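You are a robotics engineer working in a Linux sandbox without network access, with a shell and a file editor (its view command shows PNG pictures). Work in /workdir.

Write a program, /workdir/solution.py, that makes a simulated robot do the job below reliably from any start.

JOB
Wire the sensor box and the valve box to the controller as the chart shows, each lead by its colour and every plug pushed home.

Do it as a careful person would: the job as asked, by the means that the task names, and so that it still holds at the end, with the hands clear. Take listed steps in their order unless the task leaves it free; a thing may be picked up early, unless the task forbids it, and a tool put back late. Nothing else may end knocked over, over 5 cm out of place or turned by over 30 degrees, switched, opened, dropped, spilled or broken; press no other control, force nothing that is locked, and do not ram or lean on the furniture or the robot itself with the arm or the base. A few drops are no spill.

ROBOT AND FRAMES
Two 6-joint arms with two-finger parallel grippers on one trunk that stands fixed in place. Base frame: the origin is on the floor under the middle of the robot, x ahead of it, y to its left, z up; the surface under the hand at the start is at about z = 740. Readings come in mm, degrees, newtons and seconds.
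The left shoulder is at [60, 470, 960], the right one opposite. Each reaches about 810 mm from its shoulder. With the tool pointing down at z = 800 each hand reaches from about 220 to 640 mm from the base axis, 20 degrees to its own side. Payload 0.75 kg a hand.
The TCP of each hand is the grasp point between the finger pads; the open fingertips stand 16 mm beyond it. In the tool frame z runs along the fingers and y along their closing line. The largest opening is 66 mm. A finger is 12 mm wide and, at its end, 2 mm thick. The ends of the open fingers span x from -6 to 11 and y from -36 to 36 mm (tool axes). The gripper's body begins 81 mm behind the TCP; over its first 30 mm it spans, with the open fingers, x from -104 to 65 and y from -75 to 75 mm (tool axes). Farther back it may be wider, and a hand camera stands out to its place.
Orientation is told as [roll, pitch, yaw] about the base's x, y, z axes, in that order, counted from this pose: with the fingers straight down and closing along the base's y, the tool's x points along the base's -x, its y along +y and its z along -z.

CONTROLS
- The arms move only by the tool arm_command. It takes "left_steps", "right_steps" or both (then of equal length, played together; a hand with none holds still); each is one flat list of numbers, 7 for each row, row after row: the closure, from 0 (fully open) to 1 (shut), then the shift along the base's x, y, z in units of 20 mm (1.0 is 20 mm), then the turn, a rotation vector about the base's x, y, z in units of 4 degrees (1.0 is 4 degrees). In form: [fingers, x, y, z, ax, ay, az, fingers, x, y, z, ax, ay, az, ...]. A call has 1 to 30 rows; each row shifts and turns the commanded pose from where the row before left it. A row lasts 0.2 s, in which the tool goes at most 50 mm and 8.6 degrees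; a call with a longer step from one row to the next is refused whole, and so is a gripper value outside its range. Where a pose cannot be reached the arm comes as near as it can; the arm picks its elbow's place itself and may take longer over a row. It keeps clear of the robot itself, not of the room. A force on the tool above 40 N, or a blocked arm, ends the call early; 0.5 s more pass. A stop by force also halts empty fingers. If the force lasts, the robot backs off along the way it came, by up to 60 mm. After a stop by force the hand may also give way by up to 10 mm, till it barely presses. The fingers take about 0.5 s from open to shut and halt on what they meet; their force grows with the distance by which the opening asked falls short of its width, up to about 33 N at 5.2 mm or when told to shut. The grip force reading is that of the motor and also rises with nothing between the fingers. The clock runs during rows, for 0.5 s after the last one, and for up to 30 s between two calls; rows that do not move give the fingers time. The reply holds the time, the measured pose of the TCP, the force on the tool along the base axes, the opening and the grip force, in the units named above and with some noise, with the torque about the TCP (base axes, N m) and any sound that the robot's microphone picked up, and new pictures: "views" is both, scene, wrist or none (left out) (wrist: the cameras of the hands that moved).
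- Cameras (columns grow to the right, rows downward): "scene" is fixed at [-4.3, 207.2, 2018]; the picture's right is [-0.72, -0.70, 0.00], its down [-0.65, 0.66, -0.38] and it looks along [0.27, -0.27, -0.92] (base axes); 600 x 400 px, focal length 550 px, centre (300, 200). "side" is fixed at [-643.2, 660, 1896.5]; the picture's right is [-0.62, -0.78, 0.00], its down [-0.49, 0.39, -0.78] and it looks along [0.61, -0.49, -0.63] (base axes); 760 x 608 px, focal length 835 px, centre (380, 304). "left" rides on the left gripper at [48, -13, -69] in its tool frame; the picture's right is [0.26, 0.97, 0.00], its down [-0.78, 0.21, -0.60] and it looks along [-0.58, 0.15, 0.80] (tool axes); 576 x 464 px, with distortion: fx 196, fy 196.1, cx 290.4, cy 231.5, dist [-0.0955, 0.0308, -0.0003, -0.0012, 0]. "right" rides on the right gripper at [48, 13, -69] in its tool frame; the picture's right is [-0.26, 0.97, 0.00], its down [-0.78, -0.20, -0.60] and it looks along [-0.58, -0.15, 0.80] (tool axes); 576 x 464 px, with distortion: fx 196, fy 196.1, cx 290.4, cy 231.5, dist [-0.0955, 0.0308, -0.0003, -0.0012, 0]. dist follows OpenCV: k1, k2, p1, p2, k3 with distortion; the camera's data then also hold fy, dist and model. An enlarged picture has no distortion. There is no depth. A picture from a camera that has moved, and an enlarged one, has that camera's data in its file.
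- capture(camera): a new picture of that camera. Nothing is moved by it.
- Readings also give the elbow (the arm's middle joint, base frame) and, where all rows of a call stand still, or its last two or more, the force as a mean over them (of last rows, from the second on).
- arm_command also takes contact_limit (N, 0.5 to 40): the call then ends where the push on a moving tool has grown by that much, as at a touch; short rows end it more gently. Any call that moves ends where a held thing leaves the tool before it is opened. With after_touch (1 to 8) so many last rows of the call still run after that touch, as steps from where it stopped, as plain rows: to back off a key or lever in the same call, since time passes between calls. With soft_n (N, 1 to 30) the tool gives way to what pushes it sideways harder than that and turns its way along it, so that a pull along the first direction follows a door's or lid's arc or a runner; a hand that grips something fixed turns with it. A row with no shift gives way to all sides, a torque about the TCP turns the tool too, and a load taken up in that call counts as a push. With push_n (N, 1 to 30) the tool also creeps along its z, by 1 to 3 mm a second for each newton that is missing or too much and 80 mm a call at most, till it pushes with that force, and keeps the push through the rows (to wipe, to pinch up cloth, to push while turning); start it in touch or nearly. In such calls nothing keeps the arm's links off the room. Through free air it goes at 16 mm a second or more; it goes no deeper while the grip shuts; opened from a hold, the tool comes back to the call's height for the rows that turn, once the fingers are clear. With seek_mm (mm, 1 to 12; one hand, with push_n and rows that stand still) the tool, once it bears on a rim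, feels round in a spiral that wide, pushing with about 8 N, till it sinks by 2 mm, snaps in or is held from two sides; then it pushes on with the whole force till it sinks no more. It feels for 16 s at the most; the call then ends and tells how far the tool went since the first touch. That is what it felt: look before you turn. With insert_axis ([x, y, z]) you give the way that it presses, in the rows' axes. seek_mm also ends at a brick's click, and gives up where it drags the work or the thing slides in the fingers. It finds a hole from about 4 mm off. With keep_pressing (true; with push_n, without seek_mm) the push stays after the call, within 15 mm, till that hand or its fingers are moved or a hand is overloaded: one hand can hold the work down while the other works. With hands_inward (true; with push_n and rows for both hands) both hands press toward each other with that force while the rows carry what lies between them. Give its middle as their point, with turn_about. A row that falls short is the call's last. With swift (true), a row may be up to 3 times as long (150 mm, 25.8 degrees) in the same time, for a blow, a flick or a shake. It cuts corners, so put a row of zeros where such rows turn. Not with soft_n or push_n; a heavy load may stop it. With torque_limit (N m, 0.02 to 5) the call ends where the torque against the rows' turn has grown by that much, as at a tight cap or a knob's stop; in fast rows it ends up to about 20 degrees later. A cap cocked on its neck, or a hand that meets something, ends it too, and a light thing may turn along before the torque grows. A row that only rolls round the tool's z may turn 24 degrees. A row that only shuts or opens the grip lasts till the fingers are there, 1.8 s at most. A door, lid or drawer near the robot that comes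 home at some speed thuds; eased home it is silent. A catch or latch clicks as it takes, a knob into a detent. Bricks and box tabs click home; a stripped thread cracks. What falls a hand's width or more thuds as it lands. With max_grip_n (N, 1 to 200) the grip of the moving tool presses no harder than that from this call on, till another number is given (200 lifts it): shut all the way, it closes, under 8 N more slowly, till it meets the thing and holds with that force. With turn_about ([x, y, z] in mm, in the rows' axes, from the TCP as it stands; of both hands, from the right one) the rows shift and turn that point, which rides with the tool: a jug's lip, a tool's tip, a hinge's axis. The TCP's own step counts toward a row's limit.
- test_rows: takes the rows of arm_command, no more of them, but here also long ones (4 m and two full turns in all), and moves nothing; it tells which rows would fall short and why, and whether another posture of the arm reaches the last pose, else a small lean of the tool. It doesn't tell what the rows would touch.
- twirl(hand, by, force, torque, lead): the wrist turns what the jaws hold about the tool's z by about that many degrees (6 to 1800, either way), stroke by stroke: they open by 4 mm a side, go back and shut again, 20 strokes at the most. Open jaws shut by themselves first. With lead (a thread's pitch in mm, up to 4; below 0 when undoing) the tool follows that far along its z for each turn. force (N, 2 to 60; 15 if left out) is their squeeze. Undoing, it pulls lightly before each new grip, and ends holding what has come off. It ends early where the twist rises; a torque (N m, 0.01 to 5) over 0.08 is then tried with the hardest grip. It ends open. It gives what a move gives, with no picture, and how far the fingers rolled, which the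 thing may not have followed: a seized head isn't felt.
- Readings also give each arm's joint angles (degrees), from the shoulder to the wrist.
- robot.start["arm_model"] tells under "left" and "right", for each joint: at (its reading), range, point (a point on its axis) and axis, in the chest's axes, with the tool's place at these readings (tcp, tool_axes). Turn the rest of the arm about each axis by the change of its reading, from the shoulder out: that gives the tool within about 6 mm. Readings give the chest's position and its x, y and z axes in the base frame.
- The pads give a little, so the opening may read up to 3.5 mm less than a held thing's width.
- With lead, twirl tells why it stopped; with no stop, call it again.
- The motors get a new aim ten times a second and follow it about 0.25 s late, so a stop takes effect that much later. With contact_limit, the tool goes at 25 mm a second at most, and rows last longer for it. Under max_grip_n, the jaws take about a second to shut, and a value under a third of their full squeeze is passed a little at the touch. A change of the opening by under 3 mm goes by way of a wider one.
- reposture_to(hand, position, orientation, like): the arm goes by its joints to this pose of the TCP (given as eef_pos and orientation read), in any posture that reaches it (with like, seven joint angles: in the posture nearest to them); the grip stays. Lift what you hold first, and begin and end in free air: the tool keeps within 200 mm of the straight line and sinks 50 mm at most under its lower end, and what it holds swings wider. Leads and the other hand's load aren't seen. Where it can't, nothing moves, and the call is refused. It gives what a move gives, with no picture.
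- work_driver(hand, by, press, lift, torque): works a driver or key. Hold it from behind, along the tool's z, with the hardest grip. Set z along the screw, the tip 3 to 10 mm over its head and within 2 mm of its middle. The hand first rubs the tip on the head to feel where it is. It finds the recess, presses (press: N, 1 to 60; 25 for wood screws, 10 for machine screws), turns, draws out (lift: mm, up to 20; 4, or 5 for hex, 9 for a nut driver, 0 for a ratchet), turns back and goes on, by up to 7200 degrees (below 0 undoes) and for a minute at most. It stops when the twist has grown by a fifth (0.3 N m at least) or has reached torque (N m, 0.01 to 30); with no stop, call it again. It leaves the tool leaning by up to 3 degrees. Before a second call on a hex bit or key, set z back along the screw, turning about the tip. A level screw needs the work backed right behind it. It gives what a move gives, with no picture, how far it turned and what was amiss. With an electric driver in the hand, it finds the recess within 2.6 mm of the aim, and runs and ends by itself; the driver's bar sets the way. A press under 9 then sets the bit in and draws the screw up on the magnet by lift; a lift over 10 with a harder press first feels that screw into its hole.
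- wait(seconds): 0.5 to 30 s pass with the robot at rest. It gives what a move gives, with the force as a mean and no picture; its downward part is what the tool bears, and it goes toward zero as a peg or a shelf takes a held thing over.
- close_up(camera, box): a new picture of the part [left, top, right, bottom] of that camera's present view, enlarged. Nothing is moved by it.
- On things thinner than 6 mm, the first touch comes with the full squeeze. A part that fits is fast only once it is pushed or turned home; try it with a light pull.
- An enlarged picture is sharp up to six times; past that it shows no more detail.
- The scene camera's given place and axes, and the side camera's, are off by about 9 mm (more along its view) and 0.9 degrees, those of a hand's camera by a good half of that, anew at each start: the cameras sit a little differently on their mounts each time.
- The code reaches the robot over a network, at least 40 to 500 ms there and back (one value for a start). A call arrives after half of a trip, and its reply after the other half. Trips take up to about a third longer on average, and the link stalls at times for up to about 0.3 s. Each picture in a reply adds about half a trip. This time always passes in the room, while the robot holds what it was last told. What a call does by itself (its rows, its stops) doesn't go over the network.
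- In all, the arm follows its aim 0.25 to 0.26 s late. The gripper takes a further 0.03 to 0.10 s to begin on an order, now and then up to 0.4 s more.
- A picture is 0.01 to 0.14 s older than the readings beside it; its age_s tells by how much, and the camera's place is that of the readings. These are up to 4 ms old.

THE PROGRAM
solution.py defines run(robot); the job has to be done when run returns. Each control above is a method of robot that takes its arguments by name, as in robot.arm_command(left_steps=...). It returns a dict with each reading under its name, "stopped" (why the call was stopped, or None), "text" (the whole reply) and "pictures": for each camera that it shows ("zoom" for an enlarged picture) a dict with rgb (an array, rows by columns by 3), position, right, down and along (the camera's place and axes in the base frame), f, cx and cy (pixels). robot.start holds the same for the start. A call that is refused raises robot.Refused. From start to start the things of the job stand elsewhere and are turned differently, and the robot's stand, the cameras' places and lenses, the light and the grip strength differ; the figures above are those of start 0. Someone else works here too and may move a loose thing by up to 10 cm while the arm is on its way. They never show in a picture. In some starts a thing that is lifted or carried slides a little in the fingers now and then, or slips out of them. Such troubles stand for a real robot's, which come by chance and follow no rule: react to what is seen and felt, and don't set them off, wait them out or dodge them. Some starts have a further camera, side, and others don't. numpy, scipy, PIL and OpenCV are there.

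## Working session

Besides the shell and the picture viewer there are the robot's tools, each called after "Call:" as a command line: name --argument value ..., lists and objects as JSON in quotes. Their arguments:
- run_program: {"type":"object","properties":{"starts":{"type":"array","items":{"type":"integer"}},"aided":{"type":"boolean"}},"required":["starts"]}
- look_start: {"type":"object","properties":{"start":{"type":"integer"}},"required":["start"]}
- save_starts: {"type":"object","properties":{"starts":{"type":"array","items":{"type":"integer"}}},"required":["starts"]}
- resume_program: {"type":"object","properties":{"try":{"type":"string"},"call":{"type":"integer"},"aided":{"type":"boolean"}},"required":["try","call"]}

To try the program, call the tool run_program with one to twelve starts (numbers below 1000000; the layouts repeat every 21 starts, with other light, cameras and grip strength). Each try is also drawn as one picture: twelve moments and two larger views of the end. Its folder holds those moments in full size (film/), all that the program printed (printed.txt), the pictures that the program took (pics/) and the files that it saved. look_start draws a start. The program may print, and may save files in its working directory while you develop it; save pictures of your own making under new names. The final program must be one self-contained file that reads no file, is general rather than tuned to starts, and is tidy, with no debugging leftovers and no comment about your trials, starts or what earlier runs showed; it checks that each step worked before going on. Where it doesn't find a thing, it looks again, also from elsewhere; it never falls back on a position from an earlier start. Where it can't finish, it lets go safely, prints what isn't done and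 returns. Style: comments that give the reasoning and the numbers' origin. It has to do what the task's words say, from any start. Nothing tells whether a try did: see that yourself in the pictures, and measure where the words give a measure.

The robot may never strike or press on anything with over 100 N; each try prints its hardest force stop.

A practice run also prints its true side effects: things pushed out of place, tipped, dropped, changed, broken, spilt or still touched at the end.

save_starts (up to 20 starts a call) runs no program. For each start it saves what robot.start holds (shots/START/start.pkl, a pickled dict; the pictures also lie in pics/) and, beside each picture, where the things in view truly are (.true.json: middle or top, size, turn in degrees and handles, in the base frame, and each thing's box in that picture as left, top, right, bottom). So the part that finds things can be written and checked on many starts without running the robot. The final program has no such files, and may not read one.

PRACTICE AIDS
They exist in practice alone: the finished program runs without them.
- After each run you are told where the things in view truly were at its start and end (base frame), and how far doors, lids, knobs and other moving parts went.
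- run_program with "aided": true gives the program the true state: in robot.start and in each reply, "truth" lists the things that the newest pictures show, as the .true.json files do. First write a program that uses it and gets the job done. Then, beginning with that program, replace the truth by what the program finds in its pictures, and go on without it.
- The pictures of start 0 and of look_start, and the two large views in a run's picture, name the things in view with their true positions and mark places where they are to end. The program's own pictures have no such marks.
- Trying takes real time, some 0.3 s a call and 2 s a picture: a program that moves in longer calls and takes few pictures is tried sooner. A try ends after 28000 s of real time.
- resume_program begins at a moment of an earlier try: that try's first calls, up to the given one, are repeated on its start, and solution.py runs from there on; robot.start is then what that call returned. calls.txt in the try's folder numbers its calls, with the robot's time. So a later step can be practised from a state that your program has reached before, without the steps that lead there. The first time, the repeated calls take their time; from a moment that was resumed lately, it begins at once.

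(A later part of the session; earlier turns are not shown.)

```bash
cd /workdir && ls && wc -l src/*.py && cat build.sh dev_wrap.py rec.py src_all.py mont.py exp1.py
```

```text
__pycache__
build.sh
dev_wrap.py
devlib.py
exp1.py
kin0.py
lg.py
mont.py
pics
rec.py
runs
shots
solution.py
src
src_all.py
start0
t1.py
t2.py
t3.py
t4.py
t5.py
t6.py
t7.py
t8.py
v
views.pkl
vis0.py
  209 src/a_geom.py
  307 src/b_vision.py
  229 src/c_arm.py
   32 src/d_survey.py
  777 total
#!/bin/bash
# build.sh [experiment.py] : dev build with recorder
cd /workdir; cat src/*.py $1 dev_wrap.py > solution.py; python3 -m py_compile solution.py && echo built


# ---- development only: records every call
import pickle as _pk, time as _tm, traceback as _tb
_TXT = []
def note(*a):
    _TXT.append(' '.join(np.array2string(x, precision=2, suppress_small=True, max_line_width=200) if isinstance(x, np.ndarray) else ('%.2f' % x if isinstance(x, float) else str(x)) for x in a))
    _TXT[-1] = '[%d] ' % len(_REC) + _TXT[-1]
_REC = []
class _Wrap:
    def __init__(s, robot):
        s._r = robot; s.start = robot.start; s.Refused = robot.Refused; s.truth = robot.start.get('truth')
    def __getattr__(s, name):
        def call(**kw):
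            r = getattr(s._r, name)(**kw)
            rr = {k: v for k, v in r.items() if k != 'pictures'}
            rr['pictures'] = {c: {k: (cv2.imencode('.png', v, [cv2.IMWRITE_PNG_COMPRESSION, 1])[1] if k == 'rgb' else v) for k, v in p.items()} for c, p in (r.get('pictures') or {}).items()}
            if r.get('truth'): s.truth = r['truth']
            _REC.append((name, kw, rr))
            if r.get('stopped'): note('STOPPED', r['stopped'])
            return r
        return call
_run = run
def run(robot):
    t = _tm.time(); c = _tm.process_time()
    try:
        _run(_Wrap(robot))
    except Exception:
        note(_tb.format_exc()); print(_tb.format_exc()[-600:])
    finally:
        note('real', _tm.time() - t, 'cpu', _tm.process_time() - c, 'pics', sum(len(r[2]['pictures']) for r in _REC))
        open('log.txt', 'w').write('\n'.join(_TXT) + '\n')
        _pk.dump((robot.start, _REC), open('rec.pkl', 'wb'))
import pickle, cv2, numpy as np, glob
from mont import mont
def load(run):
    start,rec=pickle.load(open(glob.glob(f'/workdir/runs/*{run}/rec.pkl')[-1],'rb')); return start,rec
def pic_of(e):
    for c,p in e[2]['pictures'].items():
        p=dict(p); p['rgb']=cv2.imdecode(p['rgb'],1); return p
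def bgr(p): return np.ascontiguousarray(p['rgb'][...,::-1])
import glob
for f in sorted(glob.glob('/workdir/src/*.py')): exec(compile(open(f).read(),f,'exec'))
np.set_printoptions(precision=2,suppress=True,linewidth=200)
import sys, cv2, numpy as np
def mont(ims, cols, out, labels=None):
    h=max(i.shape[0] for i in ims); w=max(i.shape[1] for i in ims)
    rows=(len(ims)+cols-1)//cols
    M=np.zeros((rows*h,cols*w,3),np.uint8)
    for k,i in enumerate(ims):
        i=i.copy()
        if labels: cv2.putText(i,str(labels[k]),(5,20),0,0.6,(255,0,255),2)
        M[(k//cols)*h:(k//cols)*h+i.shape[0],(k%cols)*w:(k%cols)*w+i.shape[1]]=i
    cv2.imwrite(out,M)

def run(robot):
    arms=[Arm(robot,s) for s in ('left','right')]
    for a in arms:
        a.go(hand([280,a.sign*380,950],0,rad(20)))
    for a in arms:
        calibrate_camera(a); note('mount',difference(a.mount,a.told_mount)[:3])
        a.learn_friction(); note('sag',np.degrees(a.sag),'play',np.degrees(a.play))
        s=a.sign
        for p,hd,ln in (([300,150,900],0,45),([380,80,830],0,45),([370,200,830],-20,30),([420,120,820],20,30),([330,120,830],0,10),([420,30,820],0,40),([400,260,820],0,30),([420,160,810],0,30)):
            g=hand([p[0],s*p[1]+40,p[2]],rad(hd*s),rad(ln))
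            for k in range(3):
                ok=a.go(g,opening=66); e=difference(a.pose,g); note('go',p,ok,e[:3],np.degrees(e[3:]),'sag',np.degrees(a.sag))
            a.look()
            robot.close_up(camera=a.side,box=[30,20,300,237]); robot.close_up(camera=a.side,box=[276,20,546,237])
        a.go(hand([280,a.sign*380,950],0,rad(20)))
```

```bash
cd /workdir && cat src/a_geom.py src/b_vision.py
```

```text
import cv2
import numpy as np
from scipy.ndimage import map_coordinates
from scipy.optimize import least_squares
from scipy.spatial.transform import Rotation

rad = np.radians
UP = np.array([0.0, 0.0, 1.0])


# ---------------------------------------------------------------- geometry

def pose(rotation=np.eye(3), position=(0, 0, 0)):
    out = np.eye(4)
    out[:3, :3], out[:3, 3] = rotation, position
    return out


def turn(vector):
    return Rotation.from_rotvec(vector).as_matrix()


def apply(frame, points):
    return np.asarray(points, float) @ frame[:3, :3].T + frame[:3, 3]


def nudged(frame, change):
    """The frame shifted by change[:3] and turned about its own origin by change[3:]."""
    return pose(turn(change[3:]) @ frame[:3, :3], frame[:3, 3] + change[:3])


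def difference(goal, frame):
    """The change for which nudged(frame, change) is the goal."""
    return np.r_[goal[:3, 3] - frame[:3, 3],
                 Rotation.from_matrix(goal[:3, :3] @ frame[:3, :3].T).as_rotvec()]


def unit(vector):
    return vector / np.linalg.norm(vector, axis=-1, keepdims=True)


def pointing(position, heading, rise=0.0):
    """A frame whose x has this heading and rise, and whose y is level."""
    return pose(turn(UP * heading) @ turn([0, -rise, 0]), position)


def heading_of(frame):
    return np.arctan2(frame[1, 0], frame[0, 0])


def wrapped(angle):
    return (angle + np.pi) % (2 * np.pi) - np.pi


def nearest_rotation(matrix):
    left, _, right = np.linalg.svd(matrix)
    return left @ right


# ---------------------------------------------------------------- pictures

class Picture:
    """One picture. `read` is the camera's pose as reported, `pose` the best guess of it."""

    def __init__(self, data):
        self.rgb = data["rgb"].astype(np.float32)
        self.grey = self.rgb.mean(axis=2)
        self.height, self.width = self.grey.shape
        axes = np.array([data["right"], data["down"], data["along"]]).T
        self.read = self.pose = pose(nearest_rotation(axes), data["position"])
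        self.f = data["f"]
        # The given centre counts from the picture's edge, an array from its first pixel's middle.
        self.lens = np.array([[self.f, 0, data["cx"] - 0.5],
                              [0, data.get("fy", self.f), data["cy"] - 0.5], [0, 0, 1]])
        self.dist = np.array(data.get("dist", np.zeros(5)), float)
        self._masks = {}

    @property
    def eye(self):
        return self.pose[:3, 3]

    def project(self, points, camera=None):
        """Pixels of world points. What lies behind the camera lands far outside."""
        camera = self.pose if camera is None else camera
        local = (np.asarray(points, float) - camera[:3, 3]) @ camera[:3, :3]
        x, y = np.moveaxis(local[..., :2] / np.maximum(local[..., 2:], 1e-3), -1, 0)
        k1, k2, p1, p2, k3 = self.dist
        r = np.minimum(x * x + y * y, 9.0)
        gain = 1 + r * (k1 + r * (k2 + r * k3))
        u = x * gain + 2 * p1 * x * y + p2 * (r + 2 * x * x)
        v = y * gain + 2 * p2 * x * y + p1 * (r + 2 * y * y)
        pixels = np.stack([u, v], -1) * np.diag(self.lens)[:2] + self.lens[:2, 2]
        return np.where(local[..., 2:] > 1, np.clip(pixels, -1e4, 1e4), -1e4)

    def rays(self, pixels):
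        """Unit directions, in the world, of an (n, 2) array of pixels."""
        flat = cv2.undistortPointsIter(np.asarray(pixels, float).reshape(-1, 1, 2), self.lens,
                                       self.dist, None, None, (3, 30, 1e-9)).reshape(-1, 2)
        return unit(np.c_[flat, np.ones(len(flat))]) @ self.pose[:3, :3].T

    def on_level(self, pixels, height):
        """Where the pixels' rays meet a level plane; rays that don't go down end far away."""
        rays = self.rays(pixels)
        return self.eye + rays * ((self.eye[2] - height) / np.maximum(-rays[:, 2:], 1e-3))

    def shows(self, pixels, margin=0):
        return np.all((pixels >= margin) & (pixels <= np.array([self.width, self.height]) - 1 - margin), -1)

    def sample(self, image, pixels):
        return map_coordinates(image, [pixels[..., 1], pixels[..., 0]], order=1, mode="nearest")

    def mask(self, kind):
        """1 where the picture has a lead's colour, any of them ("lead"), or the fingers' "black"."""
        if kind not in self._masks:
            hue, saturation, value = cv2.split(cv2.cvtColor(self.rgb / 255, cv2.COLOR_RGB2HSV))
            if kind == "lead":
                found = sum(self.mask(colour) for colour in HUES) > 0
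            elif kind == "black":
                found = (self.rgb.max(axis=2) < 0.42 * np.percentile(self.grey, 90)) & (self.mask("lead") == 0)
            else:
                middle, spread, least = HUES[kind]
                found = ((abs((hue - middle + 180) % 360 - 180) < spread)
                         & (saturation > least) & (saturation * value > 0.11))
            self._masks[kind] = found.astype(np.float32)
        return self._masks[kind]

    def strength(self, colour):
        """How much of the colour each pixel has; it steps up at a lead's edge on any ground."""
        r, g, b = cv2.split(self.rgb)
        return {"red": r - np.maximum(g, b), "yellow": np.minimum(r, g) - b,
                "green": g - np.maximum(r, b), "blue": b - np.maximum(r, g)}[colour]


# Per colour: hue and its spread in degrees, and the least saturation. Under warm light the beige
# table reaches a saturation of 0.5, hence the higher limit for its neighbours, red and yellow.
HUES = {"red": (0, 17, 0.55), "yellow": (48, 14, 0.62), "green": (132, 35, 0.38), "blue": (224, 15, 0.42)}


class Outline:
    """Points on a thing's outline, in its own frame, with the directions along and out of it."""

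    def __init__(self, points, along, outward):
        self.points, self.along, self.outward = (
            np.broadcast_to(np.asarray(part, float), np.shape(points)) for part in (points, along, outward))

    @staticmethod
    def joined(parts):
        return Outline(*(np.concatenate([getattr(part, name) for part in parts])
                         for name in ("points", "along", "outward")))

    @staticmethod
    def line(start, end, outward, count):
        start, end = np.array(start, float), np.array(end, float)
        share = (np.arange(count)[:, None] + 0.5) / count
        return Outline(start + share * (end - start), unit(end - start), outward)


def find_edges(picture, image, pixels, normals, reach, least_step):
    """Searches along each normal, `reach` pixels either way, for the place where the image falls
    most steeply. Gives the offsets, and whether there is a clear edge of the expected direction."""
    steps = np.arange(-np.ceil(reach) - 1, np.ceil(reach) + 1.1, 0.5)
    places = pixels[:, None] + normals[:, None] * steps[:, None]
    values = picture.sample(image, places)
    fall = values[:, :-4] - values[:, 4:]
    rows = np.arange(len(pixels))
    best = 1 + np.argmax(fall[:, 1:-1] * (1 - 0.3 * abs(steps[3:-3]) / (reach + 1)), axis=1)
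    before, peak, after = fall[rows, best - 1], fall[rows, best], fall[rows, best + 1]
    bend = before - 2 * peak + after
    between = np.clip(0.5 * (before - after) / np.minimum(bend, -1e-6), -1, 1)
    offsets = steps[best + 2] + 0.5 * between
    found = pixels + normals * offsets[:, None]
    across = normals[:, ::-1] * [1, -1]
    aside = abs(picture.sample(image, found + across) - picture.sample(image, found - across))
    return offsets, (peak > least_step) & (aside < 0.4 * peak) & (bend < 0) & picture.shows(found, 3)


def fit_outline(picture, image, outline_at, place, prior, reaches, least_step, accept=None, start=None):
    """Fits parameters so that an outline lies on the image's edges (bright inside, dark outside).

    outline_at(x) gives the Outline and place(x, points) its pixels. prior holds the standard
    deviations of the parameters about zero. Each entry of reaches is one round's search width in
    pixels. accept(inner, outer) may veto edges by the pixels just inside and outside of them.
    Gives the parameters, their covariance, the outline and which of its points found their edge."""
    prior = np.asarray(prior, float)
    x = np.zeros(len(prior)) if start is None else np.array(start, float)
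    for reach in reaches:
        outline = outline_at(x)
        pixels = place(x, outline.points)
        along = place(x, outline.points + 0.1 * outline.along) - pixels
        normals = unit(along[:, ::-1] * [1, -1] + 1e-12)
        normals *= np.sign(((place(x, outline.points + 0.1 * outline.outward) - pixels) * normals).sum(1))[:, None]
        offsets, good = find_edges(picture, image, pixels, normals, reach, least_step)
        edges = pixels + normals * offsets[:, None]
        if accept:
            good &= accept(edges - 2.5 * normals, edges + 2.5 * normals)

        def misses(x):
            return ((place(x, outline.points) - edges) * normals).sum(1)

        slopes = np.stack([(misses(x + 1e-3 * d) + offsets) / 1e-3 for d in np.diag(prior)], 1)
        # Tukey weights, narrowed step by step, drop the edges of other things. An edge point is
        # taken as good to 0.5 px, which allows for the errors that its neighbours share.
        step = np.zeros(len(x))
        for width in np.geomspace(2.0 * reach, max(0.4 * reach, 1.0), 6):
            weights = good * np.maximum(1 - ((slopes @ step - offsets) / width) ** 2, 0) ** 2 / 0.5 ** 2
            information = slopes.T @ (slopes * weights[:, None]) + np.eye(len(x))
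            step = np.linalg.solve(information, slopes.T @ (weights * offsets) - x / prior)
        x = x + step * prior
    return x, np.linalg.inv(information) * np.outer(prior, prior), outline, good & (abs(misses(x)) < 1.0)


# ---------------------------------------------------------------- the fingers

# A fingertip in the tool frame, measured in the hand cameras' pictures: its end runs from TIP_FAR
# to TIP_NEAR (the camera's side), and the finger flares above it.
TIP_FAR, TIP_NEAR, TIP_Z, TIP_THICK = -1.6, 8.55, 16.0, 1.9


def finger_outline(opening):
    parts = []
    for side in (1, -1):
        far = np.array([TIP_FAR, side * opening / 2, TIP_Z])
        near = np.array([TIP_NEAR, side * opening / 2, TIP_Z])
        outer = near + [0, side * TIP_THICK, 0]
        parts += [Outline.line(far, far + 25 * np.array([-0.35, 0.10 * side, -1]), [-1, -side, 0], 20),
                  Outline.line(far + [0.7, 0, 0], near - [0.7, 0, 0], [0, -side, 1], 12),
                  Outline.line(outer, outer + 20 * np.array([0.19, 0.43 * side, -1]), [1, side, 0], 20)]
    return Outline.joined(parts)


def find_mount(picture, mount, opening):
    """The camera's true pose in the tool frame, from the fingertips' outline, or None."""
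    outline = finger_outline(opening)
    inside, outside = (outline.points + side * unit(outline.outward) for side in (-0.8, 1.2))
    # The mount is off by about 5 mm, more along its view: try all places within three times that.
    grid = np.mgrid[-10:10.1, -10:10.1, -20:20.1].reshape(3, -1).T @ mount[:3, :3].T
    light = cv2.GaussianBlur(np.log(picture.rgb.max(axis=2) + 10), (0, 0), 1.5)
    contrast = (picture.sample(light, picture.project(outside - grid[:, None], mount))
                - picture.sample(light, picture.project(inside - grid[:, None], mount)))
    shift = grid[np.argmax(np.clip(contrast, -0.3, 0.6).mean(axis=1))]
    x, _, _, found = fit_outline(
        picture, -picture.grey, lambda x: outline, lambda x, points: picture.project(points, nudged(mount, x)),
        [8, 8, 8, rad(0.5), rad(0.5), rad(0.5)], (8, 5, 3, 2), 12, start=np.r_[shift, 0, 0, 0])
    return nudged(mount, x) if min(half.mean() for half in np.split(found, 2)) > 0.7 else None


# ---------------------------------------------------------------- the boxes

# Sizes read off rectified pictures of the boxes' fronts. A box's frame lies on its front, in the
# middle of its sockets; x points into the box and y to the left.
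TABLE = 740.0
SOCKET_Z = TABLE + 35.0
SOCKET_RADIUS = 8.5
STRIPE = (19.6, 28.6)                        # the dark band's edges above the sockets
BOX_TOP, BOX_DEPTH, BOX_END = 30.0, 60.0, 31.0
BOX_SOCKETS = ((25.0, -25.0), (112.5, 67.5, 22.5, -22.5, -67.5, -112.5), (25.0, -25.0))
BOX_APART = 222.0                            # about this far from the controller's middle to a box's
SOCKETS = [(box, y) for box, places in enumerate(BOX_SOCKETS) for y in places]
SOCKET_NAMES = ("sensor +", "sensor SIG", "24 V", "IN 1", "IN 2", "OUT 1", "OUT 2", "0 V", "valve +", "valve -")


def box_outline(box):
    angles = np.linspace(0, 2 * np.pi, 24, endpoint=False)
    outward = np.c_[0 * angles, np.cos(angles), np.sin(angles)]
    parts = [Outline(SOCKET_RADIUS * outward + [0, y, 0], np.cross([1, 0, 0], outward), outward)
             for y in BOX_SOCKETS[box]]
    end = BOX_SOCKETS[box][0] + BOX_END - 4
    parts += [Outline.line([0, -end, z], [0, end, z], [0, 0, side], int(end / 4)) for z, side in zip(STRIPE, (-1, 1))]
    return Outline.joined(parts)


def find_discs(picture):
    """The middles of the dark round things, placed at the range where they would be sockets."""
    grey = cv2.GaussianBlur(picture.grey, (0, 0), 0.6)
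    size = int(picture.f * 0.3) | 1
    ground = cv2.morphologyEx(grey, cv2.MORPH_CLOSE, np.ones((size, size), np.uint8))
    dark = cv2.morphologyEx((grey < 0.62 * ground).astype(np.uint8), cv2.MORPH_OPEN, np.ones((2, 2), np.uint8))
    middles = []
    for contour in cv2.findContours(np.roll(dark, (-1, -1), (0, 1)), cv2.RETR_LIST, cv2.CHAIN_APPROX_NONE)[0]:
        if not 20 <= len(contour) <= 600:
            continue
        centre, sizes, angle = cv2.fitEllipse(contour)
        if min(sizes) < 6 or max(sizes) > 2.5 * min(sizes):
            continue
        spokes = np.linspace(0, 2 * np.pi, 36, endpoint=False)
        axes = turn(UP * rad(angle))[:2, :2]
        circle = np.c_[np.cos(spokes), np.sin(spokes)]
        pixels = centre + (circle * (np.array(sizes) + 1) / 2) @ axes.T + 0.5
        normals = unit((circle / sizes) @ axes.T)
        offsets, good = find_edges(picture, -picture.grey, pixels, normals, 2, 10)
        good &= abs(offsets) < 1.5
        if good.mean() < 0.85:
            continue
        rays = picture.rays((pixels + normals * offsets[:, None])[good])
        view = unit(rays.mean(axis=0))
        across = np.linalg.svd(view[None])[2][1:]
        centre, sizes, _ = cv2.fitEllipse((1000 * rays @ across.T).astype(np.float32))
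        view = unit(view + np.array(centre) @ across / 1000)
        middles.append(picture.eye + view * 2000 * SOCKET_RADIUS / max(sizes))
    return np.array(middles).reshape(-1, 3)


class Row:
    """The three boxes: sensor, controller and valve, from left to right."""

    def __init__(self, controller):
        self.controller = controller
        # x, y and heading of each box from where it would stand in a straight row
        self.offsets = np.zeros((3, 3))
        self.outlines = [box_outline(box) for box in range(3)]

    def box(self, box, offsets=None):
        x, y, heading = (self.offsets if offsets is None else offsets)[box]
        return self.controller @ pointing([x, y + (1 - box) * BOX_APART, 0], heading)

    def socket(self, index):
        box, y = SOCKETS[index]
        return self.box(box) @ pose(position=[0, y, 0])

    def middles(self):
        return np.array([self.socket(index)[:3, 3] for index in range(len(SOCKETS))])

    def depth_in(self, points):
        """How far behind the nearest box's front the points lie; below 0 before it."""
        points = np.asarray(points, float)
        local = np.array([apply(np.linalg.inv(self.box(box)), points) for box in range(3)])
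        beside = np.array([abs(local[box][..., 1]) - BOX_SOCKETS[box][0] for box in range(3)])
        return np.take_along_axis(local[..., 0], np.argmin(beside, axis=0)[None], 0)[0]

    def fit(self, picture, spread, start=None, measure=None, reaches=(4, 2.5, 1.5)):
        """Fits the camera's pose to the boxes' fronts. The pose may change by spread @ x, for x of
        unit variance. With `measure`, that end box's place is fitted too, and kept.
        Gives x, its covariance, and how much of each socket's rim was found."""
        owner = np.concatenate([np.full(len(o.points), box) for box, o in enumerate(self.outlines)])
        outline = Outline.joined(self.outlines)

        def offsets(x):
            out = self.offsets.copy()
            if measure is not None:
                out[measure] += x[6:]
            return out

        def place(x, points):
            world = np.concatenate([apply(self.box(box, offsets(x)), points[owner == box]) for box in range(3)])
            return picture.project(world, nudged(picture.pose, spread @ x[:6]))

        def accept(inner, outer):
            lead = picture.mask("lead")
            return picture.sample(lead, inner) + picture.sample(lead, outer) < 0.2

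        prior = np.ones(6) if measure is None else np.r_[np.ones(6), 5, 5, rad(4)]
        start = None if start is None else np.r_[start, np.zeros(len(prior) - 6)]
        x, covariance, _, found = fit_outline(picture, -picture.grey, lambda x: outline, place, prior,
                                              reaches, 12, accept, start)
        self.offsets = offsets(x)
        rims = np.concatenate([found[owner == box][:24 * len(BOX_SOCKETS[box])] for box in range(3)])
        return x[:6], covariance[:6, :6], rims.reshape(-1, 24).mean(axis=1)


def match_row(discs):
    """Tells which discs are which sockets: {socket: middle}, or None if that isn't clear."""
    # The hand's reported pose is off by up to 6 degrees, which is 50 mm at the far sockets.
    discs = discs[abs(discs[:, 2] - SOCKET_Z) < 70]
    places = np.array([y + (1 - box) * BOX_APART for box, y in SOCKETS])
    slack = np.array([4.0 if box == 1 else 16.0 for box, _ in SOCKETS])
    matches = {}
    for left in discs:
        for right in discs:
            length = np.linalg.norm(left - right)
            count = round(length / 45)
            if not 2 <= count <= 5 or abs(length - 45 * count) > 4 or left[1] - right[1] < 0.8 * length:
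                continue
            along = (left - right) / (45 * count)
            for first in range(2, 8 - count):
                misses = discs[None] - (left + (places - places[first])[:, None] * along)[:, None]
                # a disc's range is less sure than its direction
                misses = np.hypot(misses @ along, 0.4 * np.linalg.norm(np.cross(misses, along), axis=2))
                match = tuple((k, misses[k].argmin()) for k in range(len(places)) if misses[k].min() < slack[k])
                matches[match] = len(match)
    ranked = sorted(matches, key=matches.get, reverse=True)
    if not ranked or len(ranked[0]) < 5:
        return None
    if any(len(other) == len(ranked[0]) and not set(other) & set(ranked[0]) for other in ranked[1:]):
        return None
    return {socket: discs[disc] for socket, disc in ranked[0]}


# ---------------------------------------------------------------- the plugs

# A plug's frame lies in the middle of its barrel, with x toward the pin. The profile, as pairs of
# x and radius, was read off an enlarged side view: strain relief, taper, barrel, front face.
PLUG_RADIUS = 6.0
PLUG_FRONT = 14.5
PIN_LENGTH = 13.4
PROFILE = np.array([[-25.6, 2.55], [-19.2, 3.7], [-14.5, 6.0], [14.5, 6.0], [14.5, 0.0]])


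def plug_outline(eye):
    """The outline of a plug as seen from `eye`, which is given in the plug's frame."""
    far, toward = np.hypot(eye[1], eye[2]), np.arctan2(eye[2], eye[1])
    steps = np.diff(PROFILE, axis=0)
    normals = unit(np.c_[-steps[:, 1], steps[:, 0]])
    # A stretch of the profile faces the eye at angles round the axis whose cosine exceeds this.
    limits = (PROFILE[:-1, 1] - normals[:, 0] / np.maximum(normals[:, 1], 1e-6) * (eye[0] - PROFILE[:-1, 0])) / far
    parts = []
    for k, count in enumerate((4, 5, 24)):
        for side in (1, -1):
            if abs(limits[k]) < 0.97:
                angle = toward + side * np.arccos(limits[k])
                spoke = np.array([0, np.cos(angle), np.sin(angle)])
                ends = [[x, 0, 0] + radius * spoke for x, radius in PROFILE[k:k + 2]]
                parts.append(Outline.line(*ends, normals[k, 1] * spoke + [normals[k, 0], 0, 0], count))
    angles = np.linspace(0, 2 * np.pi, 36, endpoint=False)
    for k in (2, 3):                         # the barrel's rims, where one side faces the eye and one doesn't
        angle = toward + angles[(np.cos(angles) > limits[k - 1]) != (np.cos(angles) > limits[k])]
        spokes = np.c_[0 * angle, np.cos(angle), np.sin(angle)]
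        outward = normals[k - 1] + normals[k]
        parts.append(Outline([PROFILE[k, 0], 0, 0] + PROFILE[k, 1] * spokes, np.cross([1, 0, 0], spokes),
                             outward[1] * spokes + [outward[0], 0, 0]))
    return Outline.joined(parts)


class Plug:
    """A plug as one picture showed it. Of its outline, `sides` is the share found on the worse of
    the barrel's sides, and `front` and `back` count the points found on its rim and its taper."""

    def __init__(self, frame, covariance, outline, found):
        self.frame, self.covariance = frame, covariance
        x = outline.points[:, 0]
        barrel = np.flatnonzero((x > PROFILE[2, 0] + 0.1) & (x < PLUG_FRONT - 0.1))
        self.sides = min(half.mean() for half in np.split(found[barrel], 2)) if len(barrel) else 0.0
        self.front = int(found[x > PLUG_FRONT - 0.1].sum())
        self.back = int(found[x < PROFILE[2, 0] + 0.1].sum())

    @property
    def middle(self):
        return self.frame[:3, 3]


def fit_plug(picture, colour, frame, prior, reaches):
    """Fits a plug near `frame`. prior: its sureness along x, y, z and about y and z of that frame."""
    def at(x):
        return frame @ pose(turn([0, x[3], x[4]]), x[:3])

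    def accept(inner, outer):
        own = picture.mask(colour)
        return (picture.sample(own, inner) > 0.5) & (picture.sample(own, outer) < 0.5)

    x, covariance, outline, found = fit_outline(
        picture, picture.strength(colour), lambda x: plug_outline(apply(np.linalg.inv(at(x)), picture.eye)),
        lambda x, points: picture.project(apply(at(x), points)), prior, reaches, 8, accept)
    return Plug(at(x), covariance, outline, found)


def plug_likeness(picture, colour, middles, axes):
    """How well plugs with these middles and axes explain the picture's patch of the colour, up to 1.
    Where a finger or another lead may hide them, the picture counts for little either way."""
    inside = np.array([(x, y) for x in np.linspace(-13, 13, 7) for y in (-4.4, 0, 4.4)]
                      + [(-17, 2.5), (-17, -2.5), (-21, 0), (-24, 0), (-27, 0), (-28, 0)])
    outside = np.array([(x, y) for x in np.linspace(-12, 12, 4) for y in (-8.5, 8.5)]
                       + [(x, y) for x in (-22, -25, -28) for y in (-5.5, 5.5)])
    ahead = np.array([(x, y) for x in (2, 5) for y in (-3.5, 0, 3.5)])
    views = unit(middles - picture.eye)
    across = unit(np.cross(views, axes))
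    # Seen aslant, the front rim bulges forward.
    cosine = np.minimum(abs((views * axes).sum(1)), 0.9)
    bulge = PLUG_FRONT + PLUG_RADIUS * cosine / np.sqrt(1 - cosine ** 2)

    def pixels(spots, shift=0.0):
        along = spots[None, :, :1] + np.reshape(shift, (-1, 1, 1))
        return picture.project(middles[:, None] + along * axes[:, None] + spots[None, :, 1:] * across[:, None])

    own = picture.mask(colour)
    hidden = np.clip(picture.mask("lead") + picture.mask("black") - own, 0, 1)
    spots = pixels(inside)
    score = np.where(picture.shows(spots), picture.sample(own + 0.55 * hidden, spots), 0.5).mean(1)
    return (score - 0.6 * picture.sample(own, pixels(outside)).mean(1)
            - 0.3 * picture.sample(own, pixels(ahead, bulge)).mean(1))


def find_plugs(picture, colour, wanted):
    """All plugs of the colour that lie on the table where wanted(points) allows them."""
    own = cv2.morphologyEx(picture.mask(colour).astype(np.uint8), cv2.MORPH_CLOSE, np.ones((3, 3), np.uint8))
    thickness = cv2.distanceTransform(own, cv2.DIST_L2, 5)
    ridge = np.argwhere((thickness > 1.4) & (thickness >= cv2.dilate(thickness, np.ones((3, 3))) - 0.01))[:, ::-1]
    if not len(ridge):
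        return []
    level = TABLE + PLUG_RADIUS
    spots = picture.on_level(ridge, level)
    scale = np.linalg.norm(spots - picture.eye, axis=1) * ((picture.rays(ridge) @ picture.pose[:3, 2]) / picture.f)
    radii = thickness[ridge[:, 1], ridge[:, 0]] * scale
    # A cable's radius is 1.9 mm, so what is twice as thick may be a plug.
    order = [k for k in np.argsort(-radii) if 3.4 < radii[k] < 14]
    order = [k for k, allowed in zip(order, wanted(spots[order])) if allowed] if order else []
    headings, shifts, sideways = np.mgrid[0:2 * np.pi:rad(7.5), -12:12.1:2, -1.5:1.6:1.5].reshape(3, -1)
    axes = np.c_[np.cos(headings), np.sin(headings), 0 * headings]
    tried, plugs = [], []
    for k in order:
        if any(np.linalg.norm(spots[k] - spot) < 9 for spot in tried) or len(tried) > 14:
            continue
        tried.append(spots[k])
        middles = spots[k] + shifts[:, None] * axes + sideways[:, None] * np.cross(UP, axes)
        scores = plug_likeness(picture, colour, middles, axes)
        best = np.argmax(scores)
        if scores[best] < 0.6:
            continue
        frame = pointing(middles[best], headings[best])
        reach = max(2.0, 1.5 / scale[k])
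        plug = fit_plug(picture, colour, frame, [8, 8, 6, rad(6), rad(10)], np.geomspace(reach, 1.5, 4))
        plug.likeness = plug_likeness(picture, colour, plug.middle[None], plug.frame[None, :3, 0])[0]
        if plug.likeness > 0.7 and plug.sides > 0.25 and plug.front + plug.back >= 5:
            plugs.append(plug)
    plugs.sort(key=lambda plug: -plug.likeness - 0.2 * plug.sides)
    return [plug for k, plug in enumerate(plugs)
            if all(np.linalg.norm(np.cross(unit(better.middle - picture.eye), plug.middle - picture.eye)) > 10
                   for better in plugs[:k])]
```

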